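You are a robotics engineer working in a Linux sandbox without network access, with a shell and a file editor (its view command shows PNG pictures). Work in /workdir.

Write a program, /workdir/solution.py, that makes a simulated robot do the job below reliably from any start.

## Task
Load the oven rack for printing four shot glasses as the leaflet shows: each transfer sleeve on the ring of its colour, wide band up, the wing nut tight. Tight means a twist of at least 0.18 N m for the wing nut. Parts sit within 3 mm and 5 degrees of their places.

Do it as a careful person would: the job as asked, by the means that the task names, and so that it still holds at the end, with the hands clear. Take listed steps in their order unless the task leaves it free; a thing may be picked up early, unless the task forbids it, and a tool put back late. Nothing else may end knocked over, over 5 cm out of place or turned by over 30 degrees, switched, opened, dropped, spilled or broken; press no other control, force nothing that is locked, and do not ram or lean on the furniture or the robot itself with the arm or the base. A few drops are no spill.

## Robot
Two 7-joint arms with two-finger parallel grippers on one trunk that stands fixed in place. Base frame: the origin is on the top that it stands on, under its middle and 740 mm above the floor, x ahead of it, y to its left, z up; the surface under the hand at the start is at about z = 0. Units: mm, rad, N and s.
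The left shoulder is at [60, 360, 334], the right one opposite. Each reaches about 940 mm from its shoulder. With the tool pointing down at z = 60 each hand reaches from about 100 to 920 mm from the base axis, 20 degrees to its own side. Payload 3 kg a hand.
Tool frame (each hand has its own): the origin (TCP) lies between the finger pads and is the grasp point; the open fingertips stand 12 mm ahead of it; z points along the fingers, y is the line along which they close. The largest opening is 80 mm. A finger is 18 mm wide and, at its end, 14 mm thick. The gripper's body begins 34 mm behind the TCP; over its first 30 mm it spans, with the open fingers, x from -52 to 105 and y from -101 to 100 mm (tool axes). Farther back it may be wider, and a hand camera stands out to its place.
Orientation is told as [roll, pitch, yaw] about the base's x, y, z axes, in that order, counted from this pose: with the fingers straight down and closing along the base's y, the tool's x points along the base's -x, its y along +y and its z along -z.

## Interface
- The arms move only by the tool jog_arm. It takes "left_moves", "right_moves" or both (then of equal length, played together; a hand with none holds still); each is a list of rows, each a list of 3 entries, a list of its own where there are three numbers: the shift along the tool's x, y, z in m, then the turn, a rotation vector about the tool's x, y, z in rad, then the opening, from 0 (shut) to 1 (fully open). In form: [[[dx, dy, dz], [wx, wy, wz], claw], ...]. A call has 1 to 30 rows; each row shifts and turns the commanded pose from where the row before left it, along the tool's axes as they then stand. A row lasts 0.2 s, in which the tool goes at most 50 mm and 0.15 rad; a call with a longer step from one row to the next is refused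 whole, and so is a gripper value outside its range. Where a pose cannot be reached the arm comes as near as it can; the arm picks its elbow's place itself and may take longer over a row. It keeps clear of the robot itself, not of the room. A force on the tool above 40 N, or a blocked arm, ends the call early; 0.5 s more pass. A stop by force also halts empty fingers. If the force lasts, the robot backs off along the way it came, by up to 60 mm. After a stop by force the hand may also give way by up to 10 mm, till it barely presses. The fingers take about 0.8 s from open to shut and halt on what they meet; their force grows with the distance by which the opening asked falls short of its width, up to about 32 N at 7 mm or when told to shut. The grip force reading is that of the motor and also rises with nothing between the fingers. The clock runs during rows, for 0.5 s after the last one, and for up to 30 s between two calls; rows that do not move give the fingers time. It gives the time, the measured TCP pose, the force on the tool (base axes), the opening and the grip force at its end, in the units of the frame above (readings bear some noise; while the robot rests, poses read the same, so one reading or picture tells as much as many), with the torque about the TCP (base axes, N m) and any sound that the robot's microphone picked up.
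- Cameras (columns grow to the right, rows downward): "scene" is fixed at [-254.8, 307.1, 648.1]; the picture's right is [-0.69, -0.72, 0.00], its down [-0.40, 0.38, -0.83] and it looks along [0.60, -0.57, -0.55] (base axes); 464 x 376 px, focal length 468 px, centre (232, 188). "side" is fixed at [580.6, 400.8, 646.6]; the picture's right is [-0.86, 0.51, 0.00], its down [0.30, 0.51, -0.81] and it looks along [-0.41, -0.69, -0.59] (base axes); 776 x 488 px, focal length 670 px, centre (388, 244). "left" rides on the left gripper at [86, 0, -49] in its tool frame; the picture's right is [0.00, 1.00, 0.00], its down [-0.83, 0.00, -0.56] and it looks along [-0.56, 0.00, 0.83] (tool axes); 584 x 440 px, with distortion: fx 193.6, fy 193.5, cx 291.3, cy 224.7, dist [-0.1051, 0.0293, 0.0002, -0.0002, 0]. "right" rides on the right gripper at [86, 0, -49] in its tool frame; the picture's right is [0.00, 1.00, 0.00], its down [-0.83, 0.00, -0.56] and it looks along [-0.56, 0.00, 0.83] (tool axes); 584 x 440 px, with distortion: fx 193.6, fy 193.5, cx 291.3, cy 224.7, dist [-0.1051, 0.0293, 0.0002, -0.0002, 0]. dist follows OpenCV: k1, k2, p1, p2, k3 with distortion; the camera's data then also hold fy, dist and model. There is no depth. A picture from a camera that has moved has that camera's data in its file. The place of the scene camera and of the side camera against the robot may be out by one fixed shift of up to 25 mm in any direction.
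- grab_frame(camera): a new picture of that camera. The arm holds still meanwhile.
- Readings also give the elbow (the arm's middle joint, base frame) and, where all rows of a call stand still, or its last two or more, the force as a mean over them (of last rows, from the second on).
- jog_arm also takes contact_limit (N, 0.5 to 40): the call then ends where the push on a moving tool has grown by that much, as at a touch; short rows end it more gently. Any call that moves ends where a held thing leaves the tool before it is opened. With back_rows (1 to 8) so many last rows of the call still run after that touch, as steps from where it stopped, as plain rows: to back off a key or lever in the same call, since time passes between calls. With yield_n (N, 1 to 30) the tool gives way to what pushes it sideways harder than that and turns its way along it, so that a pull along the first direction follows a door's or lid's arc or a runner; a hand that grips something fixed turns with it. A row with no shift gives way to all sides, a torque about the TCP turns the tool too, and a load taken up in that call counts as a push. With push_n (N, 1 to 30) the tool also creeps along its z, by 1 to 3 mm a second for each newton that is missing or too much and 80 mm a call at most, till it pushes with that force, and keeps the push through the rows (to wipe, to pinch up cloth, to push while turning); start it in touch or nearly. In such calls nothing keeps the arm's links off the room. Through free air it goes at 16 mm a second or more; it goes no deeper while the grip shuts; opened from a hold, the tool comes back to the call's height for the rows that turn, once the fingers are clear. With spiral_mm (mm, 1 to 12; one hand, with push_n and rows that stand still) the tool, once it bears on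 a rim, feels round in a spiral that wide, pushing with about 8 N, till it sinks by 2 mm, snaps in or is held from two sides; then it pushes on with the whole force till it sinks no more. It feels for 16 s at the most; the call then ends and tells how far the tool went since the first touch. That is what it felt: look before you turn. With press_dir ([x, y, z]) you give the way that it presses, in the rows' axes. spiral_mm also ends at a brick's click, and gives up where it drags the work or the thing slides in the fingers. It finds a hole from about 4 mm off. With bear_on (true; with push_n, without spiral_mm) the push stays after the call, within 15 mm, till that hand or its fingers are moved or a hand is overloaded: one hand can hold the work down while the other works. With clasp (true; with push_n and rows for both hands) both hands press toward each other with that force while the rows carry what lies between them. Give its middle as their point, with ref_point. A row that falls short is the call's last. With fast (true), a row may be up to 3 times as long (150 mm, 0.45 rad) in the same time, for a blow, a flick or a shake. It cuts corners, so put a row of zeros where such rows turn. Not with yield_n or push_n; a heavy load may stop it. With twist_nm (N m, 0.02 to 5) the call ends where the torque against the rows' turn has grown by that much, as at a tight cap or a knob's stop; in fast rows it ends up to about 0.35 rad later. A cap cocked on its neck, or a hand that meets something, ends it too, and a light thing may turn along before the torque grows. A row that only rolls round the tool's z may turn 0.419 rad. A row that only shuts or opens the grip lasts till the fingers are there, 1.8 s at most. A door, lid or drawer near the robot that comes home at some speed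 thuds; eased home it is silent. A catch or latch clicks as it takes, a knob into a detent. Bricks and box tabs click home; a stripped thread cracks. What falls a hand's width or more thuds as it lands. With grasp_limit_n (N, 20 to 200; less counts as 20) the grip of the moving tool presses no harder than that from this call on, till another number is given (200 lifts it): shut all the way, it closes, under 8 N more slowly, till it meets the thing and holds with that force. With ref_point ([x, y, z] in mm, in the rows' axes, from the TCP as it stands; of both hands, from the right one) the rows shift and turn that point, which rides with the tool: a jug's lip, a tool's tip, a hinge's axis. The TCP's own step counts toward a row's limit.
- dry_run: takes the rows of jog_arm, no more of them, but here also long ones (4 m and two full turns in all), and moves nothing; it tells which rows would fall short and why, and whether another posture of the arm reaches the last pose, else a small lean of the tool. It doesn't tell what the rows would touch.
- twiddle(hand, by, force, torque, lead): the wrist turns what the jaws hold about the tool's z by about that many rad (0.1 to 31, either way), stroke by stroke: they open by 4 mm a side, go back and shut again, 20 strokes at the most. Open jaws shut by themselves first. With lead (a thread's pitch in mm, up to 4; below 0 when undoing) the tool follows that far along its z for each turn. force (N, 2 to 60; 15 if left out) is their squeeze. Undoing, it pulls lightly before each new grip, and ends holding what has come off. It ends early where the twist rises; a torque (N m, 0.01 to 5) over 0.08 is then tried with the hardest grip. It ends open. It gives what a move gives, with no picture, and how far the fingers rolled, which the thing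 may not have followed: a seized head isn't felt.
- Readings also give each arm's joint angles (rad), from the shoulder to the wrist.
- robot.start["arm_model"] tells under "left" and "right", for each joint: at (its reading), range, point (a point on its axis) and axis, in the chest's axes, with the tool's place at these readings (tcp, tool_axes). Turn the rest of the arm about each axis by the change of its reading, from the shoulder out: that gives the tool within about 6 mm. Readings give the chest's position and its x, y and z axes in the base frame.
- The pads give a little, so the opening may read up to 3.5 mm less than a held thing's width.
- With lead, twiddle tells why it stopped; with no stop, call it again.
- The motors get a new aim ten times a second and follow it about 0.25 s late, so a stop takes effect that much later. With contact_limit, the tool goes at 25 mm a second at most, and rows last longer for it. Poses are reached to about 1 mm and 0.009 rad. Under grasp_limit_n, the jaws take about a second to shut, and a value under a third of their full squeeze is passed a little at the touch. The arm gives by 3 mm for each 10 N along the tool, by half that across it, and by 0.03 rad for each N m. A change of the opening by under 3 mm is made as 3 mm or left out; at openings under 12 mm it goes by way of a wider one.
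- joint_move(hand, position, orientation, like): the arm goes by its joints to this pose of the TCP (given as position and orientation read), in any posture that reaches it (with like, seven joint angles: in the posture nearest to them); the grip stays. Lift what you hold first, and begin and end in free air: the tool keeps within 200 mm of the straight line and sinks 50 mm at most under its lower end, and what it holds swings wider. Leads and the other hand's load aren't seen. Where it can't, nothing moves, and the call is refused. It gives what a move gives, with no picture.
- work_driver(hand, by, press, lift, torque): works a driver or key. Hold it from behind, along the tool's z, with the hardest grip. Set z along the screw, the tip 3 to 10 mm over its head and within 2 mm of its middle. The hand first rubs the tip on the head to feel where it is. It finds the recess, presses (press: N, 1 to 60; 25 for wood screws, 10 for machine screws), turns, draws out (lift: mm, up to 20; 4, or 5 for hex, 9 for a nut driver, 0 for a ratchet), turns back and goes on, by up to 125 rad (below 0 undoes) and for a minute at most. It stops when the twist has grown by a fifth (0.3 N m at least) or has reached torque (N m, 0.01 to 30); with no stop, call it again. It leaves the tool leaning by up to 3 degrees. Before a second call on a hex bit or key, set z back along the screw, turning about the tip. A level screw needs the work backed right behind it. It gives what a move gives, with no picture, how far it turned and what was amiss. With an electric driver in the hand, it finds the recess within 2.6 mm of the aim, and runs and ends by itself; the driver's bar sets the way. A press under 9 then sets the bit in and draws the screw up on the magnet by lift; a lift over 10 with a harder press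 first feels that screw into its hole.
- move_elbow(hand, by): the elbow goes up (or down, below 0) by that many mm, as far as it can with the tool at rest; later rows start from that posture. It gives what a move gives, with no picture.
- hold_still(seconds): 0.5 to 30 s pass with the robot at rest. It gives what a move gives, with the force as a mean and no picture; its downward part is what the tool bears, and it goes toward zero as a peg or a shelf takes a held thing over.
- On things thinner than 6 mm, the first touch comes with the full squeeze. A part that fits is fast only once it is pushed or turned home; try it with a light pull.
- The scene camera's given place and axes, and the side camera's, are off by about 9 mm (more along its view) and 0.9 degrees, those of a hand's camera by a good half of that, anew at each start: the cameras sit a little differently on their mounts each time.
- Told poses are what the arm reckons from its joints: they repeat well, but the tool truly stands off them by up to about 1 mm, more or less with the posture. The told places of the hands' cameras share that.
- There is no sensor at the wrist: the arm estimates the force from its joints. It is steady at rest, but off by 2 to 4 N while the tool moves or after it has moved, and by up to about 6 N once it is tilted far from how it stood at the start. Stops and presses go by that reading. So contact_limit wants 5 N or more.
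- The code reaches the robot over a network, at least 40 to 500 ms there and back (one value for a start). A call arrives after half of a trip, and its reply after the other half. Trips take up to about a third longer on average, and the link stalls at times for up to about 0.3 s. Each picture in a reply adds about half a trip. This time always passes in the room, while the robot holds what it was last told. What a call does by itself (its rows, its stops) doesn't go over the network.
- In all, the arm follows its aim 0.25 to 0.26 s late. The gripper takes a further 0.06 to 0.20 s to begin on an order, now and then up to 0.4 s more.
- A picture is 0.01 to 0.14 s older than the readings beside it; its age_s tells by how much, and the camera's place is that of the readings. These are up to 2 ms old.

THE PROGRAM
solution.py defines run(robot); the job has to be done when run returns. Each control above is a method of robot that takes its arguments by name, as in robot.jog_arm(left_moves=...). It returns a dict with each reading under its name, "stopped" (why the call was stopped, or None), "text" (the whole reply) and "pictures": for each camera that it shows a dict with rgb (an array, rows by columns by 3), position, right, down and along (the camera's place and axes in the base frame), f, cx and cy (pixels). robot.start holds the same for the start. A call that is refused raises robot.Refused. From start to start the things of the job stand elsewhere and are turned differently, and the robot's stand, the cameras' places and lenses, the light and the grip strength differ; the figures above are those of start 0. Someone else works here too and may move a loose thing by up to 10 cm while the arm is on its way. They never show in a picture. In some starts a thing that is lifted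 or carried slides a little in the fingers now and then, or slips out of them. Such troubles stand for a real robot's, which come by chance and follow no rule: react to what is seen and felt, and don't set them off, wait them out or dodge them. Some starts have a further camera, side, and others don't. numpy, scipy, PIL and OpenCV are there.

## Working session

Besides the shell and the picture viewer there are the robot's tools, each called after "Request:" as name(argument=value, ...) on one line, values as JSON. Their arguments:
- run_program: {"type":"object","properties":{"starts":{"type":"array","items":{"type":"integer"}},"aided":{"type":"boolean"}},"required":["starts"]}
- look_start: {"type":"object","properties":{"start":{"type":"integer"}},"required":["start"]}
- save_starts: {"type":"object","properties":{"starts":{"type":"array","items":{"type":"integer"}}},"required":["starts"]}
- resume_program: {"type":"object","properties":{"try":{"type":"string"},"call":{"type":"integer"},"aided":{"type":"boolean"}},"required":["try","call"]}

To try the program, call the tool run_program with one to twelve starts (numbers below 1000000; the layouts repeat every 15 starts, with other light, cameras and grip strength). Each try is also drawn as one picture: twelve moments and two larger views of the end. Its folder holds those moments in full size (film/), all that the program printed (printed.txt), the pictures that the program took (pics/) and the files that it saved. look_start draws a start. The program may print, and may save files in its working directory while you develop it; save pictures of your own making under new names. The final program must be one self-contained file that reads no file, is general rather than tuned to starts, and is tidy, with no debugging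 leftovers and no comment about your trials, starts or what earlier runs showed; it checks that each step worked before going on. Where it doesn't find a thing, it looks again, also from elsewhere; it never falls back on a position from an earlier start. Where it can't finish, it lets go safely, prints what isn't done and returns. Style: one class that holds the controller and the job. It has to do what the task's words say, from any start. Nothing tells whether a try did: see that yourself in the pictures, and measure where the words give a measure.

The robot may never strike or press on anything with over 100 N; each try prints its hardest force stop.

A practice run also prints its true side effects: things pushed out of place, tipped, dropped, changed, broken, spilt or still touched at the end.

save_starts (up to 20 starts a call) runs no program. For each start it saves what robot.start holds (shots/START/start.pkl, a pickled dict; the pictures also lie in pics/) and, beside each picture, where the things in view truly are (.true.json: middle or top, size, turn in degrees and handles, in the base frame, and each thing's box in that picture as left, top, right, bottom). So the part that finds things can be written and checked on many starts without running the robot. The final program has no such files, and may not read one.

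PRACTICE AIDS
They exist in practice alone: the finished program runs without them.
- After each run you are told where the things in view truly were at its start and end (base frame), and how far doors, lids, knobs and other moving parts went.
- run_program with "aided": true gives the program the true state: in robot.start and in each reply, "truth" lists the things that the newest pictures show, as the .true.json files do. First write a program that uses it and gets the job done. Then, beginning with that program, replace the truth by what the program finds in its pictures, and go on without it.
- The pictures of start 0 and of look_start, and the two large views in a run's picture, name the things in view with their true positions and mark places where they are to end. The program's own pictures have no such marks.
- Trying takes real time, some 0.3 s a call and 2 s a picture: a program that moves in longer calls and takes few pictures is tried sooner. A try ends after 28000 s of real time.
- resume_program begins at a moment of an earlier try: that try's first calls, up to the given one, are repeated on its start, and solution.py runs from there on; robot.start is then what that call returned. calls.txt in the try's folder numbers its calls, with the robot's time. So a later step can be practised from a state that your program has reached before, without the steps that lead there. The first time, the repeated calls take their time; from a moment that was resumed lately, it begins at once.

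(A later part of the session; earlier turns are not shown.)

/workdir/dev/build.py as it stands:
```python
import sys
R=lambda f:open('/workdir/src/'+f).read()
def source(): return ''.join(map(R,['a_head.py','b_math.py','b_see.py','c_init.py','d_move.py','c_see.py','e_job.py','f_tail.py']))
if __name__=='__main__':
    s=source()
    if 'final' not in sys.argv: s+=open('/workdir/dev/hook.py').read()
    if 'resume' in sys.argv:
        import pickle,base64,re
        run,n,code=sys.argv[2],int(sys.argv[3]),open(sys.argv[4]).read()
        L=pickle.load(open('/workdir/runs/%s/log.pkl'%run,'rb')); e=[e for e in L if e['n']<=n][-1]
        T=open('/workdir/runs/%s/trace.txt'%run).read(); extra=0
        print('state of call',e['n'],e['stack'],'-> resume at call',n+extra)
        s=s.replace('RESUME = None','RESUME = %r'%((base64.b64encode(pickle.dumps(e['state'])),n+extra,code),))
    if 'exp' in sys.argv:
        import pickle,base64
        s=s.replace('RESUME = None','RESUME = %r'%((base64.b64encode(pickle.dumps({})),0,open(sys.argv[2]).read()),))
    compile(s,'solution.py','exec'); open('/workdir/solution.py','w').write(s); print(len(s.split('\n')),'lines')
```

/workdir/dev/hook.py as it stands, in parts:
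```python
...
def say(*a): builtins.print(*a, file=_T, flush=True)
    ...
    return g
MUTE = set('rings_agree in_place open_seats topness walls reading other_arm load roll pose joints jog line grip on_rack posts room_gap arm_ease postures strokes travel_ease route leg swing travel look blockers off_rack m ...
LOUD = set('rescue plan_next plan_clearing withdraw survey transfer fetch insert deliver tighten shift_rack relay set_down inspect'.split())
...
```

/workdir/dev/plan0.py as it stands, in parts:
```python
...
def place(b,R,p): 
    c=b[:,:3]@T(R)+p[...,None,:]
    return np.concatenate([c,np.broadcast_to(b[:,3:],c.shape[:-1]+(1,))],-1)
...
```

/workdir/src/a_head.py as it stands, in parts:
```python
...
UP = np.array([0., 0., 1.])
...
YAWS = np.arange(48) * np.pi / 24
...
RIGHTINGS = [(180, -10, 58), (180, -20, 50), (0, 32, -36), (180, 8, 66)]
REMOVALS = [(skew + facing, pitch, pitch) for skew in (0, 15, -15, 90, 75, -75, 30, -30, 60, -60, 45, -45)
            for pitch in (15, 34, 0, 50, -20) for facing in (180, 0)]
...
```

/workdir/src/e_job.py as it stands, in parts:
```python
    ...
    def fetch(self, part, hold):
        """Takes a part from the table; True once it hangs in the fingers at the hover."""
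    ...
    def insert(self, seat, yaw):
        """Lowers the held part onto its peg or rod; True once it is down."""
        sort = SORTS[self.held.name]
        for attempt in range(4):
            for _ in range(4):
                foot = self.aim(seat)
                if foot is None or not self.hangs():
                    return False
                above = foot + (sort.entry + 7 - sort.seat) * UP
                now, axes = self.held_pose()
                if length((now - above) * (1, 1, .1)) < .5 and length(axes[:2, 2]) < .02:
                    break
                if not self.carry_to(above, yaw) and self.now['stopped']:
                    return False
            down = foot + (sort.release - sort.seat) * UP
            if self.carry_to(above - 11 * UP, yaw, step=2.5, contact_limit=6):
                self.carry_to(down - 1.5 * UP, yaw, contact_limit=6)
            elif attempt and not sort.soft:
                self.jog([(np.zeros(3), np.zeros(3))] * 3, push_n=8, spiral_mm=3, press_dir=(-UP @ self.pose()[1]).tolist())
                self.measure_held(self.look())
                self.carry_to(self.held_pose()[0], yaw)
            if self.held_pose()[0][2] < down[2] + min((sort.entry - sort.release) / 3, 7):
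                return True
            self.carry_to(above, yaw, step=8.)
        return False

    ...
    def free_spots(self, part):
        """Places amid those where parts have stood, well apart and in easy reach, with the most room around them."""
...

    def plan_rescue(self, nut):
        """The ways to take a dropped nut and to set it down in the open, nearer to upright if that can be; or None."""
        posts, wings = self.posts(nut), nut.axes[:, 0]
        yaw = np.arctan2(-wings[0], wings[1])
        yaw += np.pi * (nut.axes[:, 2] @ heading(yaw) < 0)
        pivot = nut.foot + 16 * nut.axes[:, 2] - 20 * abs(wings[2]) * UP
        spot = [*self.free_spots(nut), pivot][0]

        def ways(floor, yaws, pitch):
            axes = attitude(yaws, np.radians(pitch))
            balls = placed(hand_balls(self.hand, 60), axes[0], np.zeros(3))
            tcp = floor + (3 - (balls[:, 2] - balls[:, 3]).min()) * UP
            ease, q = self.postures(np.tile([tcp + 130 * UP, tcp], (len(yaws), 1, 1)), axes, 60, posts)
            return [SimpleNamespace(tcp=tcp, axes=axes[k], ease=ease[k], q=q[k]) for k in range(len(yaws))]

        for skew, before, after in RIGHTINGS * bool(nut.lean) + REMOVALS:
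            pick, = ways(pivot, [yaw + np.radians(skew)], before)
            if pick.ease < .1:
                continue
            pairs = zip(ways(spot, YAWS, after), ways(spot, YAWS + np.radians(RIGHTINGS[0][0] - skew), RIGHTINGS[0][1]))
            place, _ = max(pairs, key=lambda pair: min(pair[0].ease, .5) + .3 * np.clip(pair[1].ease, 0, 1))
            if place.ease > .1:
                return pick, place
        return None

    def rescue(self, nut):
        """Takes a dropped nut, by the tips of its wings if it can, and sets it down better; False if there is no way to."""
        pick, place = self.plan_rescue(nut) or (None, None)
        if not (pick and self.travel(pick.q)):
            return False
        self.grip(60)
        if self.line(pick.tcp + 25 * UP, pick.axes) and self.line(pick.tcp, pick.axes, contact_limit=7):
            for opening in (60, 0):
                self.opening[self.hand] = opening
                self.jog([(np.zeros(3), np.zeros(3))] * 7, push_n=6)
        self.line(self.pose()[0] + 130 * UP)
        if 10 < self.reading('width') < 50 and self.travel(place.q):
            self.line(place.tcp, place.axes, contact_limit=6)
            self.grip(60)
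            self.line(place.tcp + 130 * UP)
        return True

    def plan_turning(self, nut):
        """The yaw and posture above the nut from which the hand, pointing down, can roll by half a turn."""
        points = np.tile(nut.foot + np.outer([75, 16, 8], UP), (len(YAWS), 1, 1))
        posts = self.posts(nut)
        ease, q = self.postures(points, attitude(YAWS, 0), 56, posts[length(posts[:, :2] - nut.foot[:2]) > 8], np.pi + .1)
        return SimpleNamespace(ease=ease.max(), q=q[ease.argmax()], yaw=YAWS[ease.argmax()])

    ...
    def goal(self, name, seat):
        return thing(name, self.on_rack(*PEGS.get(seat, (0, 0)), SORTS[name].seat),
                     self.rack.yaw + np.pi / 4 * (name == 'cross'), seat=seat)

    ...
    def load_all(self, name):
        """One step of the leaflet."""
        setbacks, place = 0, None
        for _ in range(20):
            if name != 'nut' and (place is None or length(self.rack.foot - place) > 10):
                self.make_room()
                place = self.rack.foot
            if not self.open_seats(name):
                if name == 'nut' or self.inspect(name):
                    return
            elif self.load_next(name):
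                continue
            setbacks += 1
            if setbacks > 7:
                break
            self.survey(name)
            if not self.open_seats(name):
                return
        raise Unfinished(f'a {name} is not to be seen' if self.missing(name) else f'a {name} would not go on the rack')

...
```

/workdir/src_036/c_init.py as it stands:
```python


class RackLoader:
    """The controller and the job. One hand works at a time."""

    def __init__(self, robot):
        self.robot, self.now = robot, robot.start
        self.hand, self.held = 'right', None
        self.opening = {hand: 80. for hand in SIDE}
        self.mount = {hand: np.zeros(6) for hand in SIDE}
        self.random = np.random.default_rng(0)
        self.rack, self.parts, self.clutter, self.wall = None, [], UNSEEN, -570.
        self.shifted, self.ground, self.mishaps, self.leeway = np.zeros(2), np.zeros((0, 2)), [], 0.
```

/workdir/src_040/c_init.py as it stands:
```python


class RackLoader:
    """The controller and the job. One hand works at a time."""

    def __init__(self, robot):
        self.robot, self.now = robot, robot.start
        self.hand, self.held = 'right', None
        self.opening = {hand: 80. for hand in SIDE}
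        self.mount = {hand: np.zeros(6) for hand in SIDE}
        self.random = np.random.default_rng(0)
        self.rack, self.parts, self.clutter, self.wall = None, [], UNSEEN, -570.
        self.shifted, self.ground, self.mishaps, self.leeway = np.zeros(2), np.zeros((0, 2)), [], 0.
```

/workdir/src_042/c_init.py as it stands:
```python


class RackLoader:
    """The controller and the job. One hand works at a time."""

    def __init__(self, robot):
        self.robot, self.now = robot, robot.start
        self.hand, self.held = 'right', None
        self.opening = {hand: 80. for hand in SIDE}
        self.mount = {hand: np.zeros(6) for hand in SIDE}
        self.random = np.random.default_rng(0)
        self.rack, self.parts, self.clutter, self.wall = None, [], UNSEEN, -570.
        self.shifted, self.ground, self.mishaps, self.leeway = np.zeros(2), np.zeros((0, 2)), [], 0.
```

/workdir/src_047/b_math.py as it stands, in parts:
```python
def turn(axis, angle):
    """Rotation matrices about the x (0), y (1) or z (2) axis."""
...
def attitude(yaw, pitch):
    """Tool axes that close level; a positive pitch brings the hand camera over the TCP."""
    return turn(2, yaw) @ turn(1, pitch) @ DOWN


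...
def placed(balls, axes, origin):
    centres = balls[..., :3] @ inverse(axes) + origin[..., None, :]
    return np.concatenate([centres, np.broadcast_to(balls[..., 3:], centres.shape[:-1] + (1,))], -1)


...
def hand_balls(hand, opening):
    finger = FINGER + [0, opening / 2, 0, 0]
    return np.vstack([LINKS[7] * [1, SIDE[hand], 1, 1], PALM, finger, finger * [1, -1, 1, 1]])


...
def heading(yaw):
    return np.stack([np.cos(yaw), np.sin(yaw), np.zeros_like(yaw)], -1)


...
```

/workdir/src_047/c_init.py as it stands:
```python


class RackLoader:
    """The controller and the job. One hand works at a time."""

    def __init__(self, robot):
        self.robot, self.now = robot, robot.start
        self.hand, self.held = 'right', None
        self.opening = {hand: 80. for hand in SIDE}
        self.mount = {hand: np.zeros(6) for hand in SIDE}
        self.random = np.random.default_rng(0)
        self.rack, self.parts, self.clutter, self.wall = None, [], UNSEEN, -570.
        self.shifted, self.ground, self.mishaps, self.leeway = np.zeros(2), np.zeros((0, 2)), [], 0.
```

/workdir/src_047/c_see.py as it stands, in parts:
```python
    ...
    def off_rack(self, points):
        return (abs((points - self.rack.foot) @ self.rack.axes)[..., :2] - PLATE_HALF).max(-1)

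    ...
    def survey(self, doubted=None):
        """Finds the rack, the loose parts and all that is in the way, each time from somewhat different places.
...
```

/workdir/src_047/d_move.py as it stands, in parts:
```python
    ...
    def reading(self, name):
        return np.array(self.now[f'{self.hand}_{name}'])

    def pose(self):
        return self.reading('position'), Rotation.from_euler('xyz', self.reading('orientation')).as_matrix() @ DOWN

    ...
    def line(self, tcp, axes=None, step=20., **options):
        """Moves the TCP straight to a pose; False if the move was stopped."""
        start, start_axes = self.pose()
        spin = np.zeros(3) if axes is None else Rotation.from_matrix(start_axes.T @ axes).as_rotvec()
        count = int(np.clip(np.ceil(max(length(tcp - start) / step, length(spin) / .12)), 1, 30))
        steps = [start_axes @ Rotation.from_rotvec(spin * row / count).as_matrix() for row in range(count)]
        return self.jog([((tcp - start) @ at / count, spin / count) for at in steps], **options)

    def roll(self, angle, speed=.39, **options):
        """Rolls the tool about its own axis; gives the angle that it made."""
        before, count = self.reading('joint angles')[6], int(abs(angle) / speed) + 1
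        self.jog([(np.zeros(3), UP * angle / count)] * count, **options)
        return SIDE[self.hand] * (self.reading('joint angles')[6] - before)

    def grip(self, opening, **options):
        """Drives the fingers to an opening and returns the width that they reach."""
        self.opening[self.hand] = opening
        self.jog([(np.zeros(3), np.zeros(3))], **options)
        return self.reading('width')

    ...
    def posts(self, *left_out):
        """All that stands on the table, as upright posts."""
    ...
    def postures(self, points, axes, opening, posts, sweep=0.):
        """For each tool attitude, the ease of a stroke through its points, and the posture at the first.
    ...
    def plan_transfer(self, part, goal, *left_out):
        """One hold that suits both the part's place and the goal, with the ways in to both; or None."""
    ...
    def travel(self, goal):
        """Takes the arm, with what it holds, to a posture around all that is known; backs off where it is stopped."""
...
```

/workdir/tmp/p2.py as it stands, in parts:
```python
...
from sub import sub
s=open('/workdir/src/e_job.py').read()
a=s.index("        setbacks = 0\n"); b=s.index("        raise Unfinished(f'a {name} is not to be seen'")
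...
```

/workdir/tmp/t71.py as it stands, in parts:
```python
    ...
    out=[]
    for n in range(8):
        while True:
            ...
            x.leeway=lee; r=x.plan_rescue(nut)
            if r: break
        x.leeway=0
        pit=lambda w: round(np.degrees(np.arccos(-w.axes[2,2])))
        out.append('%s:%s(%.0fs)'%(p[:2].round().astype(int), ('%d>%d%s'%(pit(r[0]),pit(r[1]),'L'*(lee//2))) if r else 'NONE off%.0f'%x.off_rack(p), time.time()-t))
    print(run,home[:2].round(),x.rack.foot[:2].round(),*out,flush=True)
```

```bash
cd /workdir; sed -n 424,433p runs/047_start167/calls.txt | cut -c1-120; grep -c REFUSED runs/047_start167/trace.txt
cat > dev/drop.txt <<'E'
import os
rng = np.random.default_rng(int.from_bytes(os.urandom(4), 'little'))
x.held = None; x.opening['right'] = 34
home = HOME
for trial in range(7):
    for n in range(7):
        x.survey('nut')
        nut = next((p for p in x.parts if p.name == 'nut'), None)
        if nut is None: say('STEP lost'); continue
        plan = None if nut.lean else x.plan_transfer(nut, x.goal('nut', 'rod'))
        if plan and x.fetch(nut, plan): break
        for x.leeway in (0., 2., 4.):
            if plan or x.rescue(nut): break
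        x.leeway = 0.
    else:
        say('STEP FAILED', trial); break
    say('STEP recovered', trial, 'after', n, 'rescues')
    for _ in range(30):
        p = home + (x.rack.foot - home) * rng.uniform(0, .3) + np.r_[rng.normal(0, 25, 2), 0]; p[2] = 165
        axes = attitude(YAWS, 0) @ turn(1, rng.uniform(-.9, .2)) @ turn(0, rng.normal(0, .25))
        ease, q = x.postures(np.tile(p, (len(YAWS), 1, 1)), axes, 34, x.posts())
        if ease.max() > .6 and x.off_rack(p) > 45: break
    x.travel(q[rng.choice(np.nonzero(ease > .5)[0])]); x.held = None; x.grip(40); say('STEP drop', p)
E
sed 's/HOME/np.array([444., -304, 0])/' dev/drop.txt > tmp/code.txt; python dev/build.py resume 047_start167 430 tmp/code.txt
```

```text
424 586.7 s jog_arm
425 588.3 s jog_arm
426 590.5 s jog_arm
427 590.7 s grab_frame
428 593.0 s joint_move
429 595.5 s joint_move
430 597.0 s jog_arm
431 598.7 s joint_move
432 600.5 s joint_move
433 602.3 s joint_move
0
state of call 427 ['load_all', 'load_next', 'transfer', 'fetch'] -> resume at call 430
1721 lines
```

Request:
resume_program(try="047_start167", call=430, aided=true)

```text
start 167: the program ran to its end; ended at 1070 s after 238 calls; force stops 0; side effects: oven nut is still touched; picture: runs/048_start167/film.png
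truly, at the start (base frame, mm): oven rack middle [239.0, -287.0, 59.0], turned -90.0 degrees; white shot glass middle [177.0, -420.0, 40.0], turned -105.0 degrees; sunrise transfer sleeve middle [303.0, -422.0, 37.0], turned -103.0 degrees; silicone wrap middle [237.0, -137.0, 32.0], turned -86.0 degrees; white shot glass middle [381.0, -329.0, 40.0], turned -99.0 degrees; flower transfer sleeve middle [218.0, -494.0, 37.0], turned -66.0 degrees; silicone wrap middle [101.0, -93.0, 32.0], turned -77.0 degrees; white shot glass middle [460.0, -367.0, 40.0], turned -110.0 degrees; mountain transfer sleeve middle [429.0, -486.0, 37.0], turned -58.0 degrees; silicone wrap middle [314.0, -138.0, 32.0], turned -77.0 degrees; white shot glass middle [371.0, -405.0, 40.0], turned -124.0 degrees; wave transfer sleeve middle [314.0, -494.0, 37.0], turned -20.0 degrees; silicone wrap middle [235.0, -46.0, 32.0], turned -90.0 degrees; hold-down cross middle [431.0, -116.0, 8.0], turned -93.0 degrees; wing nut middle [445.0, -304.0, 11.0], turned -2.0 degrees; shipping label middle [412.0, 35.0, 75.0], turned -90.0 degrees
truly, at the end (base frame, mm): oven rack middle [272.0, -266.0, 59.0], turned -90.0 degrees; white shot glass middle [314.0, -224.0, 48.0], turned -14.0 degrees; sunrise transfer sleeve middle [228.0, -223.0, 45.0], turned -89.0 degrees; silicone wrap middle [314.0, -310.0, 40.0], turned -108.0 degrees; white shot glass middle [229.0, -223.0, 48.0], turned 6.0 degrees; flower transfer sleeve middle [228.0, -309.0, 45.0], turned -144.0 degrees; silicone wrap middle [314.0, -223.0, 40.0], turned 20.0 degrees; white shot glass middle [228.0, -310.0, 48.0], turned 84.0 degrees; mountain transfer sleeve middle [314.0, -310.0, 45.0], turned -112.0 degrees; silicone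 wrap middle [227.0, -223.0, 40.0], turned -62.0 degrees; white shot glass middle [314.0, -310.0, 48.0], turned -146.0 degrees; wave transfer sleeve middle [315.0, -223.0, 45.0], turned -35.0 degrees; silicone wrap middle [228.0, -308.0, 40.0], turned -142.0 degrees; hold-down cross middle [272.0, -266.0, 96.0], turned 0.0 degrees; wing nut middle [255.0, -147.0, 214.0], turned -135.0 degrees; shot glass box middle [298.0, 50.0, 23.0], turned -88.0 degrees
```

```bash
cd /workdir; cat > dev/nut.sh <<'E'
grep -v "JM extra\|< refit\|joint r\|pic \[" runs/$1/trace.txt | grep "STEP\|TRUTH wing\|spot_dropped\|STOP\|< rescue\|END\|Error\|jog_a.*push_n" | sed 's/F \[.*Tz//' | cut -c1-150
E
bash dev/nut.sh 048_start167
```

```text
 < spot_dropped_nut [11] = [<nut [ 505.   -300.18    9.75] y-44 tilt91.4 q2.38>] (5s)
      #461 jog_a r t658 [497.8, -289.0, 15.4] [0, 34, 162]  0.12 w 59.9 0.1 {'push_n': 6}  
      #462 jog_a r t660 [498.2, -289.6, 15.5] [0, 34, 161]  0.15 w 35.9 43.3 {'push_n': 6}  
< rescue  = True (9s)
        TRUTH wing nut [408.0, -424.0, 394.0] yaw -180.0 tilt 128 [371.0, 418.0]
        TRUTH wing nut [345.0, -334.0, 390.0] yaw 180.0 tilt 131 [367.0, 413.0]
        TRUTH wing nut [407.0, -245.0, 394.0] yaw -180.0 tilt 127 [371.0, 417.0]
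        TRUTH wing nut [363.0, -105.0, 387.0] yaw -180.0 tilt 132 [364.0, 409.0]
        TRUTH wing nut [264.0, -109.0, 325.0] yaw -130.0 tilt 157 [306.0, 343.0]
        TRUTH wing nut [336.0, -285.0, 325.0] yaw -180.0 tilt 157 [306.0, 343.0]
        TRUTH wing nut [438.0, -365.0, 327.0] yaw -180.0 tilt 155 [309.0, 346.0]
        TRUTH wing nut [320.0, -468.0, 325.0] yaw 157.0 tilt 157 [307.0, 343.0]
        TRUTH wing nut [337.0, -343.0, 173.0] yaw 135.0 tilt 162 [157.0, 190.0]
        TRUTH wing nut [347.0, -266.0, 153.0] yaw -180.0 tilt 153 [134.0, 172.0]
        TRUTH wing nut [331.0, -174.0, 172.0] yaw -125.0 tilt 163 [156.0, 189.0]
 < spot_dropped_nut [11] = [] (6s)
        TRUTH wing nut [275.0, -474.0, 205.0] yaw -180.0 tilt 157 [187.0, 224.0]
        TRUTH wing nut [436.0, -475.0, 205.0] yaw -180.0 tilt 157 [187.0, 223.0]
        TRUTH wing nut [465.0, -335.0, 205.0] yaw 180.0 tilt 157 [187.0, 223.0]
        TRUTH wing nut [444.0, -207.0, 205.0] yaw 168.0 tilt 157 [186.0, 223.0]
        TRUTH wing nut [258.0, -122.0, 205.0] yaw -135.0 tilt 157 [187.0, 224.0]
 < spot_dropped_nut [16] = [] (5s)
STEP lost
        TRUTH wing nut [414.0, -421.0, 415.0] yaw 180.0 tilt 128 [392.0, 438.0]
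        TRUTH wing nut [352.0, -332.0, 410.0] yaw 180.0 tilt 130 [387.0, 433.0]
        TRUTH wing nut [414.0, -241.0, 415.0] yaw 180.0 tilt 128 [392.0, 438.0]
        TRUTH wing nut [370.0, -101.0, 407.0] yaw -180.0 tilt 132 [384.0, 430.0]
        TRUTH wing nut [271.0, -105.0, 346.0] yaw -130.0 tilt 157 [328.0, 364.0]
        TRUTH wing nut [342.0, -281.0, 346.0] yaw -180.0 tilt 157 [327.0, 364.0]
        TRUTH wing nut [445.0, -361.0, 348.0] yaw -180.0 tilt 155 [329.0, 366.0]
        TRUTH wing nut [327.0, -465.0, 346.0] yaw 157.0 tilt 157 [327.0, 364.0]
 < spot_dropped_nut [11] = [] (5s)
        TRUTH wing nut [282.0, -471.0, 226.0] yaw 180.0 tilt 157 [207.0, 244.0]
        TRUTH wing nut [442.0, -471.0, 226.0] yaw 180.0 tilt 156 [208.0, 244.0]
        TRUTH wing nut [472.0, -330.0, 226.0] yaw -180.0 tilt 156 [208.0, 244.0]
        TRUTH wing nut [452.0, -191.0, 225.0] yaw 180.0 tilt 156 [207.0, 244.0]
        TRUTH wing nut [264.0, -119.0, 226.0] yaw -135.0 tilt 156 [208.0, 244.0]
 < spot_dropped_nut [16] = [] (6s)
STEP lost
        TRUTH wing nut [423.0, -449.0, 397.0] yaw 180.0 tilt 128 [373.0, 420.0]
        TRUTH wing nut [360.0, -358.0, 392.0] yaw 180.0 tilt 130 [369.0, 415.0]
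        TRUTH wing nut [422.0, -270.0, 397.0] yaw 180.0 tilt 128 [374.0, 420.0]
        TRUTH wing nut [378.0, -130.0, 389.0] yaw 180.0 tilt 132 [366.0, 412.0]
        TRUTH wing nut [279.0, -134.0, 327.0] yaw -130.0 tilt 157 [309.0, 345.0]
        TRUTH wing nut [350.0, -308.0, 327.0] yaw -180.0 tilt 156 [309.0, 345.0]
        TRUTH wing nut [453.0, -388.0, 329.0] yaw 180.0 tilt 154 [311.0, 348.0]
        TRUTH wing nut [345.0, -266.0, 154.0] yaw 180.0 tilt 152 [134.0, 173.0]
 < spot_dropped_nut [10] = [] (5s)
        TRUTH wing nut [289.0, -486.0, 207.0] yaw -168.0 tilt 156 [189.0, 226.0]
        TRUTH wing nut [449.0, -486.0, 207.0] yaw -168.0 tilt 156 [189.0, 226.0]
        TRUTH wing nut [479.0, -347.0, 207.0] yaw -168.0 tilt 156 [189.0, 226.0]
        TRUTH wing nut [461.0, -219.0, 208.0] yaw 180.0 tilt 156 [190.0, 226.0]
        TRUTH wing nut [273.0, -147.0, 208.0] yaw -135.0 tilt 156 [189.0, 226.0]
 < spot_dropped_nut [15] = [] (5s)
STEP lost
        TRUTH wing nut [406.0, -449.0, 410.0] yaw 180.0 tilt 127 [386.0, 433.0]
        TRUTH wing nut [344.0, -359.0, 404.0] yaw 180.0 tilt 130 [381.0, 427.0]
        TRUTH wing nut [407.0, -269.0, 409.0] yaw 179.0 tilt 127 [386.0, 432.0]
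        TRUTH wing nut [363.0, -128.0, 401.0] yaw 180.0 tilt 132 [378.0, 424.0]
        TRUTH wing nut [264.0, -133.0, 340.0] yaw -130.0 tilt 156 [321.0, 358.0]
        TRUTH wing nut [334.0, -309.0, 340.0] yaw 180.0 tilt 156 [322.0, 358.0]
        TRUTH wing nut [437.0, -388.0, 342.0] yaw 180.0 tilt 154 [323.0, 361.0]
 < spot_dropped_nut [10] = [] (5s)
        TRUTH wing nut [273.0, -486.0, 220.0] yaw -168.0 tilt 156 [202.0, 238.0]
        TRUTH wing nut [432.0, -486.0, 220.0] yaw -168.0 tilt 156 [202.0, 238.0]
        TRUTH wing nut [462.0, -347.0, 220.0] yaw -168.0 tilt 156 [201.0, 238.0]
        TRUTH wing nut [444.0, -220.0, 220.0] yaw 180.0 tilt 156 [201.0, 238.0]
        TRUTH wing nut [256.0, -148.0, 220.0] yaw -135.0 tilt 156 [201.0, 238.0]
 < spot_dropped_nut [15] = [] (6s)
STEP lost
        TRUTH wing nut [441.0, -425.0, 399.0] yaw 180.0 tilt 127 [375.0, 422.0]
        TRUTH wing nut [379.0, -334.0, 394.0] yaw 180.0 tilt 130 [371.0, 417.0]
        TRUTH wing nut [441.0, -244.0, 399.0] yaw 180.0 tilt 127 [376.0, 422.0]
        TRUTH wing nut [397.0, -104.0, 392.0] yaw 180.0 tilt 132 [369.0, 414.0]
        TRUTH wing nut [298.0, -109.0, 330.0] yaw -130.0 tilt 156 [312.0, 348.0]
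        TRUTH wing nut [369.0, -285.0, 330.0] yaw 180.0 tilt 156 [312.0, 348.0]
        TRUTH wing nut [472.0, -364.0, 332.0] yaw 180.0 tilt 154 [313.0, 351.0]
        TRUTH wing nut [355.0, -468.0, 330.0] yaw 157.0 tilt 156 [312.0, 348.0]
 < spot_dropped_nut [11] = [] (5s)
        TRUTH wing nut [309.0, -474.0, 210.0] yaw 180.0 tilt 156 [191.0, 228.0]
        TRUTH wing nut [469.0, -474.0, 210.0] yaw 180.0 tilt 156 [192.0, 229.0]
        TRUTH wing nut [478.0, -206.0, 210.0] yaw 168.0 tilt 156 [192.0, 229.0]
        TRUTH wing nut [292.0, -122.0, 210.0] yaw -135.0 tilt 156 [192.0, 228.0]
 < spot_dropped_nut [15] = [] (5s)
STEP lost
        TRUTH wing nut [405.0, -449.0, 403.0] yaw 180.0 tilt 127 [380.0, 427.0]
        TRUTH wing nut [342.0, -359.0, 398.0] yaw 180.0 tilt 130 [376.0, 421.0]
        TRUTH wing nut [405.0, -269.0, 403.0] yaw 179.0 tilt 127 [380.0, 426.0]
        TRUTH wing nut [361.0, -129.0, 395.0] yaw 180.0 tilt 132 [372.0, 418.0]
        TRUTH wing nut [262.0, -133.0, 334.0] yaw -130.0 tilt 156 [316.0, 352.0]
        TRUTH wing nut [333.0, -309.0, 334.0] yaw 180.0 tilt 156 [315.0, 352.0]
        TRUTH wing nut [436.0, -389.0, 336.0] yaw -180.0 tilt 154 [317.0, 354.0]
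        TRUTH wing nut [330.0, -175.0, 174.0] yaw -125.0 tilt 162 [157.0, 190.0]
 < spot_dropped_nut [10] = [] (5s)
        TRUTH wing nut [271.0, -486.0, 214.0] yaw -168.0 tilt 156 [195.0, 232.0]
        TRUTH wing nut [431.0, -486.0, 214.0] yaw -168.0 tilt 156 [195.0, 232.0]
        TRUTH wing nut [461.0, -346.0, 214.0] yaw -168.0 tilt 156 [195.0, 232.0]
        TRUTH wing nut [443.0, -219.0, 214.0] yaw 180.0 tilt 156 [195.0, 232.0]
        TRUTH wing nut [255.0, -147.0, 214.0] yaw -135.0 tilt 156 [196.0, 233.0]
 < spot_dropped_nut [15] = [] (6s)
STEP lost
STEP FAILED 0
END real 491 s, robot 1070 s, 668 calls, 103 pics
```

```bash
cd /workdir; grep -n "#45[4-9] \|#46[0-8] \|rescue\|REFUSED" runs/048_start167/trace.txt | cut -c1-260 | head -30
```

```text
41:      #454 pic [10]
48:> rescue <nut [ 504.89 -300.27    9.75] y-44 tilt91.4 q2.38>
50: < plan_rescue <nut [ 504.89 -300.27    9.75] y-44 tilt91.4 q2.38> = [{tcp=[ 494.19 -288.38   20.2 ] axes=arr(3, 3) ease=0.37} {tcp=[ 415.   -280.     17.21] axes=arr(3, 3) ease=0.43}]
52:      #455 joint r t646 [496.3, -235.0, 198.6] [-31, 36, 70] F [-3.0, -3.2, -0.7] Tz 0.26 w 34.0 0.1 q [-1.1, -0.3, 1.6, 2.5, -0.8, 0.8, -0.3]   
54:      #456 joint r t648 [556.8, -231.1, 197.9] [-32, 43, 109] F [-0.9, -1.8, -0.1] Tz 0.19 w 34.0 0.0 q [-1.4, -0.4, 1.7, 2.5, -1.5, 0.3, -0.3]   
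56:      #457 joint r t650 [494.1, -288.2, 150.7] [0, 34, 162] F [0.6, 0.0, -0.7] Tz -0.08 w 34.0 0.1 q [-1.6, -0.4, 1.7, 2.5, -2.3, -0.1, -0.3]   
57:      #458 jog_a r t652 [494.2, -288.1, 150.7] [0, 34, 162] F [1.0, -0.1, -0.9] Tz -0.08 w 59.9 0.1   
58:      #459 jog_a r t654 [493.8, -287.8, 44.9] [0, 34, 161] F [0.6, 0.7, 1.4] Tz 0.04 w 59.9 0.0   
59:      #460 jog_a r t655 [494.4, -288.8, 20.1] [0, 34, 161] F [-0.9, -0.9, -0.2] Tz 0.17 w 59.9 0.1 {'contact_limit': 7}  
60:      #461 jog_a r t658 [497.8, -289.0, 15.4] [0, 34, 162] F [-3.0, -0.3, 5.7] Tz 0.12 w 59.9 0.1 {'push_n': 6}  
61:      #462 jog_a r t660 [498.2, -289.6, 15.5] [0, 34, 161] F [-1.4, -1.9, 6.5] Tz 0.15 w 35.9 43.3 {'push_n': 6}  
62:      #463 jog_a r t662 [498.7, -289.9, 143.5] [0, 34, 162] F [0.1, -0.2, -1.3] Tz -0.21 w 3.3 42.7   
63:< rescue  = True (9s)
66:      #464 joint r t664 [501.1, -285.2, 161.1] [-6, 44, 144] F [1.5, -1.5, -1.5] Tz -0.19 w 3.3 42.8 q [-1.4, -0.3, 1.6, 2.6, -1.9, 0.2, -0.4]   
68:      #465 joint r t666 [477.3, -307.1, 175.6] [-11, 49, 125] F [0.6, -0.7, -1.3] Tz -0.02 w 3.3 43.1 q [-1.0, -0.3, 1.3, 2.7, -1.5, 0.4, -0.5]   
70:      #466 joint r t668 [453.8, -414.2, 265.8] [-44, 47, 53] F [-0.7, -3.3, -2.7] Tz 0.1 w 3.3 42.9 q [-0.8, -0.5, 1.0, 2.8, -0.9, 0.8, -0.4]   
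72:      #467 joint r t669 [351.0, -430.0, 298.0] [-36, 28, 14] F [-1.0, -3.3, -1.5] Tz 0.11 w 3.3 43.1 q [-0.6, -0.7, 0.7, 2.8, -0.3, 1.2, -0.3]   
74:      #468 joint r t671 [264.0, -323.4, 303.7] [0, 23, 1] F [-0.2, -2.2, -1.5] Tz -0.13 w 3.3 43.4 q [-0.3, -0.9, 0.4, 2.8, 0.3, 1.6, -0.2]   
```

```bash
cd /workdir; cat > tmp/p6.py <<'E'
import sys; sys.path.insert(0,'/workdir/dev'); from sub import sub
sub('e_job.py',
'''        if 10 < self.reading('width') < 50 and self.travel(place.q):
            self.line(place.tcp, place.axes, contact_limit=6)
            self.grip(60)
            self.line(place.tcp + 130 * UP)
        return True
''','''        for way in (place, pick):
            if 1.5 < self.reading('width') < 50 and self.travel(way.q):
                self.line(way.tcp, way.axes, contact_limit=6)
                self.grip(60)
                self.line(way.tcp + 130 * UP)
        return True
''')
E
python tmp/p6.py; sed -i "s/say('STEP lost'); continue/say('STEP lost'); n = 9; break/" dev/drop.txt;  sed -i "s/    say('STEP recovered'/    if n == 9: break\n    say('STEP recovered'/" dev/drop.txt; sed 's/HOME/np.array([444., -304, 0])/' dev/drop.txt > tmp/code.txt; python dev/build.py resume 047_start167 430 tmp/code.txt
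```

```text
state of call 427 ['load_all', 'load_next', 'transfer', 'fetch'] -> resume at call 430
1722 lines
```

Request:
resume_program(try="047_start167", call=430, aided=true)

```text
start 167: the program ran to its end; ended at 2305 s after 805 calls; force stops 3, the hardest at 40 N; side effects: none; picture: runs/049_start167/film.png
truly, at the start (base frame, mm): oven rack middle [239.0, -287.0, 59.0], turned -90.0 degrees; white shot glass middle [177.0, -420.0, 40.0], turned -105.0 degrees; sunrise transfer sleeve middle [303.0, -422.0, 37.0], turned -103.0 degrees; silicone wrap middle [237.0, -137.0, 32.0], turned -86.0 degrees; white shot glass middle [381.0, -329.0, 40.0], turned -99.0 degrees; flower transfer sleeve middle [218.0, -494.0, 37.0], turned -66.0 degrees; silicone wrap middle [101.0, -93.0, 32.0], turned -77.0 degrees; white shot glass middle [460.0, -367.0, 40.0], turned -110.0 degrees; mountain transfer sleeve middle [429.0, -486.0, 37.0], turned -58.0 degrees; silicone wrap middle [314.0, -138.0, 32.0], turned -77.0 degrees; white shot glass middle [371.0, -405.0, 40.0], turned -124.0 degrees; wave transfer sleeve middle [314.0, -494.0, 37.0], turned -20.0 degrees; silicone wrap middle [235.0, -46.0, 32.0], turned -90.0 degrees; hold-down cross middle [431.0, -116.0, 8.0], turned -93.0 degrees; wing nut middle [445.0, -304.0, 11.0], turned -2.0 degrees; shipping label middle [412.0, 35.0, 75.0], turned -90.0 degrees
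truly, at the end (base frame, mm): oven rack middle [272.0, -266.0, 59.0], turned -90.0 degrees; white shot glass middle [314.0, -224.0, 48.0], turned -14.0 degrees; sunrise transfer sleeve middle [228.0, -223.0, 45.0], turned -89.0 degrees; silicone wrap middle [314.0, -310.0, 40.0], turned -108.0 degrees; white shot glass middle [229.0, -223.0, 48.0], turned 6.0 degrees; flower transfer sleeve middle [228.0, -309.0, 45.0], turned -144.0 degrees; silicone wrap middle [314.0, -223.0, 40.0], turned 20.0 degrees; white shot glass middle [228.0, -310.0, 48.0], turned 84.0 degrees; mountain transfer sleeve middle [314.0, -310.0, 45.0], turned -112.0 degrees; silicone wrap middle [227.0, -223.0, 40.0], turned -62.0 degrees; white shot glass middle [314.0, -310.0, 48.0], turned -146.0 degrees; wave transfer sleeve middle [315.0, -223.0, 45.0], turned -35.0 degrees; silicone wrap middle [228.0, -308.0, 40.0], turned -142.0 degrees; hold-down cross middle [272.0, -266.0, 96.0], turned 0.0 degrees; wing nut middle [420.0, -265.0, 9.0], turned 89.0 degrees; leaflet middle [612.0, -245.0, 139.0], turned -93.0 degrees
```

```bash
cd /workdir; cat > dev/nut.sh <<'E'
grep -v "JM extra\|< refit\|pic \[" runs/$1/trace.txt | grep "STEP\|TRUTH wing nut \[[^,]*,[^,]*, [0-9]\?[0-9]\.0\]\|STOP\|< plan_rescue\|END\|Error\|jog_a.*push_n.* 4[0-9]\.[0-9] {\|jog_a.*push_n.* [23][0-9]\.[0-9] {" | sed 's/F \[.*Tz//; s/axes=arr(3, 3)//g; s/  */ /g' | cut -c1-190
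E
bash dev/nut.sh 049_start167
```

```text
 < plan_rescue <nut [ 505.22 -300.35 10.38] y-34 tilt95.0 q2.35> = [{tcp=[ 494.46 -288.59 19.3 ] ease=0.68} {tcp=[ 415. -295. 17.21] ease=0.53}]
 #467 jog_a r t680 [414.4, -295.3, 17.5] [0, 34, 30] 0.1 w 11.8 43.0 {'contact_limit': 6} STOP stopped in row 7 (right hand): the force on the tool changed by as much as was asked; the comma
 TRUTH wing nut [418.0, -300.0, 9.0] yaw -155.0 tilt 90 [-7.0, 24.0]
 < plan_rescue <nut [ 412.57 -289.71 9.71] y130 tilt94.7 q2.18> = [{tcp=[ 419.64 -304.01 18.79] ease=0.19} {tcp=[ 415. -310. 23.42] ease=0.23}]
 TRUTH wing nut [414.0, -312.0, 11.0] yaw 30.0 tilt 0 [0.0, 22.0]
STEP recovered 0 after 2 rescues
STEP drop [ 459.86 -330.49 165. ]
 TRUTH wing nut [440.0, -297.0, 9.0] yaw 51.0 tilt 90 [-7.0, 24.0]
 < plan_rescue <nut [ 447.86 -303.85 7.86] y144 tilt88.6 q2.18> = [{tcp=[ 435.7 -293.45 19.66] ease=1.35} {tcp=[ 415. -325. 16.83] ease=1.33}]
 TRUTH wing nut [420.0, -322.0, 9.0] yaw 124.0 tilt 90 [-7.0, 24.0]
 < plan_rescue <nut [ 430.54 -316.23 10.54] y-175 tilt100.4 q2.19> = [{tcp=[ 416.79 -323.89 17.2 ] ease=1.36} {tcp=[ 415. -310. 16.83] ease=0.61}]
 TRUTH wing nut [410.0, -307.0, 9.0] yaw -127.0 tilt 90 [-7.0, 24.0]
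 < plan_rescue <nut [ 401.08 -299.47 9.12] y-47 tilt93.2 q2.32> = [{tcp=[ 413.7 -309.27 18.8 ] ease=0.74} {tcp=[ 415. -280. 26.18] ease=0.88}]
 TRUTH wing nut [416.0, -280.0, 11.0] yaw 10.0 tilt 0 [0.0, 22.0]
STEP recovered 1 after 3 rescues
STEP drop [ 447.1 -309.11 165. ]
 TRUTH wing nut [380.0, -345.0, 9.0] yaw 52.0 tilt 90 [-7.0, 24.0]
 < plan_rescue <nut [ 370.56 -338.12 9.34] y-46 tilt92.6 q2.30> = [{tcp=[ 383.02 -348.13 19.16] ease=1.36} {tcp=[ 415. -295. 26.18] ease=0.84}]
 TRUTH wing nut [415.0, -297.0, 11.0] yaw -177.0 tilt 0 [0.0, 22.0]
STEP recovered 2 after 1 rescues
STEP drop [ 436. -299.68 165. ]
 TRUTH wing nut [507.0, -196.0, 9.0] yaw -135.0 tilt 90 [-7.0, 24.0]
 < plan_rescue <nut [ 515.08 -204.7 8.53] y121 tilt92.8 q2.01> = None
 < plan_rescue <nut [ 515.08 -204.7 8.53] y121 tilt92.8 q2.01> = None
 < plan_rescue <nut [ 515.08 -204.7 8.53] y121 tilt92.8 q2.01> = None
 < plan_rescue <nut [ 514.77 -204.6 9.45] y116 tilt94.6 q2.02> = None
 < plan_rescue <nut [ 514.77 -204.6 9.45] y116 tilt94.6 q2.02> = [{tcp=[ 504.39 -192.49 19.43] ease=0.18} {tcp=[ 415. -445. 17.21] ease=0.75}]
 TRUTH wing nut [416.0, -451.0, 9.0] yaw 73.0 tilt 90 [-7.0, 24.0]
 < plan_rescue <nut [ 405.34 -447.67 8.85] y-21 tilt91.4 q2.26> = [{tcp=[ 420.68 -452.2 19.49] ease=0.44} {tcp=[ 415. -310. 23.42] ease=0.17}]
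 #852 jog_a r t1489 [419.5, -452.1, 13.7] [0, -10, 164] 0.16 w 59.9 0.1 {'push_n': 6} STOP stopped in row 7 (right hand): the force on the tool passed its limit at 40 N (the readings are fro
STEP recovered 3 after 3 rescues
STEP drop [ 431.54 -298.46 165. ]
 TRUTH wing nut [439.0, -133.0, 9.0] yaw 21.0 tilt 90 [-7.0, 24.0]
 < plan_rescue <nut [ 442.27 -143.76 9.66] y-67 tilt90.9 q2.09> = [{tcp=[ 436.74 -128.75 19.48] ease=0.15} {tcp=[ 415. -445. 32.41] ease=0.23}]
 #930 joint r t1654 [417.1, -158.5, 155.6] [-7, 10, -43] -0.07 w 0.0 30.8 q [-1.1, -0.3, 1.6, 2.5, 0.5, 0.9, 0.8] STOP stopped (right hand): the held thing left the tool; the commanded pose 
 TRUTH wing nut [510.0, -181.0, 9.0] yaw -66.0 tilt 90 [-7.0, 24.0]
 < plan_rescue <nut [ 520.67 -176.03 8.52] y-154 tilt89.6 q2.23> = None
 < plan_rescue <nut [ 520.67 -176.03 8.52] y-154 tilt89.6 q2.23> = [{tcp=[ 506.14 -182.74 18.53] ease=0.14} {tcp=[ 415. -490. 17.01] ease=1.16}]
 #962 jog_a r t1723 [507.2, -182.1, 15.0] [0, -20, 9] 0.03 w 3.0 43.0 {'push_n': 6} STOP stopped in row 1 (right hand): the force on the tool passed its limit at 40 N (the readings are from 
 TRUTH wing nut [392.0, -513.0, 11.0] yaw 45.0 tilt 0 [0.0, 22.0]
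STEP recovered 4 after 2 rescues
STEP drop [ 455.76 -293.07 165. ]
 TRUTH wing nut [416.0, -221.0, 11.0] yaw -62.0 tilt 180 [0.0, 22.0]
 < plan_rescue <nut [ 415.82 -220.27 21.88] y119 tilt178.9 q2.01> = [{tcp=[ 415.54 -220.41 22.71] ease=1.37} {tcp=[ 415. -325. 16.83] ease=1.33}]
 < plan_rescue <nut [ 416.37 -323.55 21.7 ] y120 tilt176.9 q1.93> = [{tcp=[ 415.52 -323.4 21.87] ease=1.36} {tcp=[ 415. -265. 16.83] ease=1.34}]
 TRUTH wing nut [417.0, -266.0, 11.0] yaw -90.0 tilt 180 [0.0, 22.0]
 < plan_rescue <nut [ 416.8 -265.07 22.19] y-90 tilt178.8 q2.07> = [{tcp=[ 416.99 -265.33 23.08] ease=0.25} {tcp=[ 415. -295. 26.18] ease=0.83}]
 TRUTH wing nut [417.0, -293.0, 9.0] yaw 23.0 tilt 90 [-7.0, 24.0]
 < plan_rescue <nut [ 422.35 -302.63 11.17] y-43 tilt98.2 q2.19> = [{tcp=[ 415.28 -288.46 19.14] ease=0.24} {tcp=[ 415. -295. 17.21] ease=0.56}]
 #1135 jog_a r t2095 [413.6, -285.5, 46.0] [0, 34, -67] -0.07 w 0.0 33.0 STOP stopped in row 2 (right hand): the held thing left the tool; the commanded pose is now the measured one 
 TRUTH wing nut [421.0, -294.0, 9.0] yaw 18.0 tilt 90 [-7.0, 24.0]
 < plan_rescue <nut [ 425.05 -305.09 10.11] y-51 tilt96.8 q2.18> = [{tcp=[ 419.61 -290.16 18.48] ease=0.90} {tcp=[ 415. -295. 16.83] ease=0.38}]
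 #1165 jog_a r t2157 [418.2, -289.2, 45.0] [0, 15, -57] -0.1 w 0.0 24.3 STOP stopped in row 2 (right hand): the held thing left the tool; the commanded pose is now the measured one 
 TRUTH wing nut [433.0, -302.0, 9.0] yaw -47.0 tilt 90 [-7.0, 24.0]
 < plan_rescue <nut [ 425. -309.8 9.63] y-123 tilt93.9 q2.21> = [{tcp=[ 436.16 -298.39 18.72] ease=0.52} {tcp=[ 415. -280. 16.83] ease=0.25}]
 #1196 jog_a r t2221 [437.0, -298.2, 14.3] [0, 15, -136] -0.06 w 59.6 0.1 {'push_n': 6} STOP stopped in row 1 (right hand): the force on the tool passed its limit at 40 N (the readings are f
 < plan_rescue <nut [ 425.28 -310.64 8.71] y-133 tilt91.8 q2.23> = [{tcp=[ 437.09 -299.85 18.48] ease=1.30} {tcp=[ 415. -265. 16.83] ease=1.34}]
STEP FAILED 5
END real 1181 s, robot 2305 s, 1235 calls, 258 pics
```

```bash
cd /workdir; python - <<'E'
import re
s=open('/workdir/src/e_job.py').read()
a=s.index('    def plan_rescue'); b=s.index('    def plan_turning')
s=s[:a]+'''    def floor_ways(self, spot, yaws, pitch, posts):
        """For each tool yaw, the way straight down until the open hand is just above a spot on the table."""
        axes = attitude(yaws, np.radians(pitch))
        balls = placed(hand_balls(self.hand, 60), axes[0], np.zeros(3))
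        tcp = np.array([*spot[:2], 3 - (balls[:, 2] - balls[:, 3]).min()])
        ease, q = self.postures(np.tile([tcp + 130 * UP, tcp], (len(yaws), 1, 1)), axes, 60, posts)
        return [SimpleNamespace(tcp=tcp, axes=axes[k], ease=ease[k], q=q[k]) for k in range(len(yaws))]

    def plan_rescue(self, nut):
        """The ways to take a dropped nut and to set it down where it can be turned again, if possible nearer to upright."""
        posts, yaw = self.posts(nut), np.arctan2(-nut.axes[0, 0], nut.axes[1, 0])
        yaw += np.pi * (nut.axes[:, 2] @ heading(yaw) < 0)
        spots = self.free_spots(nut)
        for skew, before, after in RIGHTINGS * bool(nut.lean) + REMOVALS:
            pick, = self.floor_ways(nut.foot + 16 * nut.axes[:, 2], [yaw + np.radians(skew)], before, posts)
            best = (0, None)
            for spot in spots if pick.ease > .1 else ():
                again = self.floor_ways(spot, YAWS + np.radians(RIGHTINGS[0][0] - skew), RIGHTINGS[0][1], posts)
                again = np.mean([np.roll(np.clip([way.ease for way in again], 0, .6), k) for k in range(-3, 4)], 0)
                for place, later in zip(self.floor_ways(spot, YAWS, after, posts), again):
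                    best = max(best, ((place.ease > .1) * (min(place.ease, .4) + later), place), key=lambda option: option[0])
            if best[0]:
                return pick, best[1]
        return None, None

    def rescue(self, nut):
        """Takes a dropped nut, by the tips of its wings if it can, and sets it down better; False if there is no way to."""
        pick, place = self.plan_rescue(nut)
        if not (pick and self.travel(pick.q)):
            return False
        self.grip(60)
        if self.line(pick.tcp + 25 * UP, pick.axes):
            self.line(pick.tcp - 3 * UP, pick.axes, contact_limit=7)
            self.grip(0)
        self.line(self.pose()[0] + 130 * UP)
        for way in (place, pick):
            if 1.5 < self.reading('width') < 50 and self.travel(way.q):
                self.line(way.tcp, way.axes, contact_limit=6)
                self.grip(60)
                self.line(way.tcp + 130 * UP)
        return True

'''+s[b:]
s=s.replace("if setbacks > 7:","if setbacks > 9:").replace("""        for _ in range(20):
            if name != 'nut'""","""        for _ in range(24):
            if name != 'nut'""")
open('/workdir/src/e_job.py','w').write(s)
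E
sed -i 's/if r: break/if r[0]: break/; s/)) if r else/)) if r[0] else/' tmp/t71.py
python - <<'E'
s=open('/workdir/tmp/t71.py').read()
s=s.replace("('%d>%d%s'%(pit(r[0]),pit(r[1]),'L'*(lee//2)))","('%d>%d%s %s e%.1f'%(pit(r[0]),pit(r[1]),'L'*(lee//2),r[1].tcp[:2].astype(int),r[1].ease))").replace('range(8)','range(4)')
open('/workdir/tmp/t71.py','w').write(s)
E
python tmp/t71.py 0 > tmp/f1.txt & python tmp/t71.py 1 > tmp/f2.txt; wait; cat tmp/f1.txt tmp/f2.txt
```

```text
047_start158 [ 412. -337.] [ 276. -371.] [ 384 -289]:15>15 [ 415 -295] e1.0(2s) [ 472 -367]:15>15 [ 415 -370] e1.1(2s) [ 383 -379]:10>58 [ 415 -550] e0.8(2s) [ 385 -392]:34>34 [ 415 -250] e1.1(3s)
047_start160 [ 467. -380.] [ 281. -381.] [ 482 -370]:15>15 [ 400 -250] e1.3(2s) [ 425 -345]:8>66 [ 415 -535] e0.3(2s) [ 493 -320]:34>34 [ 400 -250] e1.2(3s) [ 424 -315]:10>58 [ 415 -535] e0.7(3s)
047_start162 [ 428. -314.] [ 284. -391.] [ 483 -300]:15>15 [ 400 -250] e1.3(2s) [ 407 -399]:34>34 [ 385 -205] e1.0(3s) [ 434 -381]:10>58 [ 400 -580] e0.5(2s) [ 352 -248]:8>66 [ 400 -580] e0.6(2s)
047_start164 [ 419. -428.] [ 285. -390.] [ 392 -352]:32>36 [ 385 -565] e1.0(2s) [ 410 -411]:34>34 [ 385 -565] e1.3(2s) [ 409 -391]:15>15 [ 385 -565] e1.3(2s) [ 445 -426]:10>58 [ 385 -565] e0.4(2s)
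047_start166 [ 438. -345.] [ 274. -393.] [ 430 -368]:15>15 [ 400 -490] e0.7(2s) [ 415 -383]:8>66 [ 400 -580] e0.5(2s) [ 398 -329]:10>58 [ 400 -580] e0.5(2s) [ 416 -324]:8>66 [ 400 -580] e0.5(2s)
047_start168 [ 451. -331.] [ 282. -384.] [ 424 -348]:0>0 [ 400 -535] e1.2(2s) [ 483 -341]:34>34 [ 400 -535] e0.8(3s) [ 478 -446]:34>34 [ 400 -535] e1.0(3s) [ 460 -318]:34>34 [ 400 -535] e0.8(3s)
047_start159 [ 377. -330.] [ 265. -369.] [ 391 -323]:10>58 [ 415 -565] e0.6(2s) [ 383 -359]:34>34 [ 400 -250] e0.6(3s) [ 379 -237]:15>15 [ 415 -565] e1.3(2s) [ 434 -313]:15>15 [ 415 -565] e1.3(2s)
047_start161 [ 443. -449.] [ 293. -384.] [ 417 -434]:15>15 [ 385 -595] e0.9(2s) [ 434 -413]:15>15 [ 385 -595] e0.9(2s) [ 390 -483]:8>66 [ 355 -565] e0.2(2s) [ 455 -493]:34>34 [ 385 -595] e0.5(2s)
047_start163 [ 425. -393.] [ 284. -392.] [ 435 -382]:15>15 [ 400 -565] e1.3(2s) [ 420 -467]:10>58 [ 400 -565] e0.1(2s) [ 452 -422]:10>58 [ 400 -565] e0.1(2s) [ 429 -354]:8>66 [ 400 -565] e0.1(2s)
047_start165 [ 370. -243.] [ 255. -266.] [ 358 -196]:20>50 [ 415 -400] e0.7(3s) [ 389 -253]:50>50 [ 415 -400] e0.7(3s) [ 372 -286]:10>58 [ 415 -400] e0.7(3s) [ 373 -249]:34>34 [ 415 -400] e1.1(3s)
047_start167 [ 444. -304.] [ 271. -266.] [ 436 -344]:10>58 [ 400 -460] e0.5(2s) [ 317 -403]:34>34 [ 400 -460] e1.3(3s) [ 374 -355]:34>34 [ 400 -460] e1.2(3s) [ 399 -315]:10>58 [ 400 -460] e0.5(2s)
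047_start169 [ 445. -321.] [ 284. -396.] [ 408 -352]:34>34LL [ 370 -220] e0.6(3s) [ 479 -338]:32>36 [ 415 -250] e0.9(2s) [ 384 -288]:10>58 [ 430 -580] e0.5(2s) [ 398 -443]:34>34L [ 385 -580] e1.4(3s)
```

```bash
cd /workdir; sed -i "s/^MUTE = set('/MUTE = set('floor_ways /" dev/hook.py; python dev/build.py resume 047_start167 430 tmp/code.txt
```

```text
state of call 427 ['load_all', 'load_next', 'transfer', 'fetch'] -> resume at call 430
1721 lines
```

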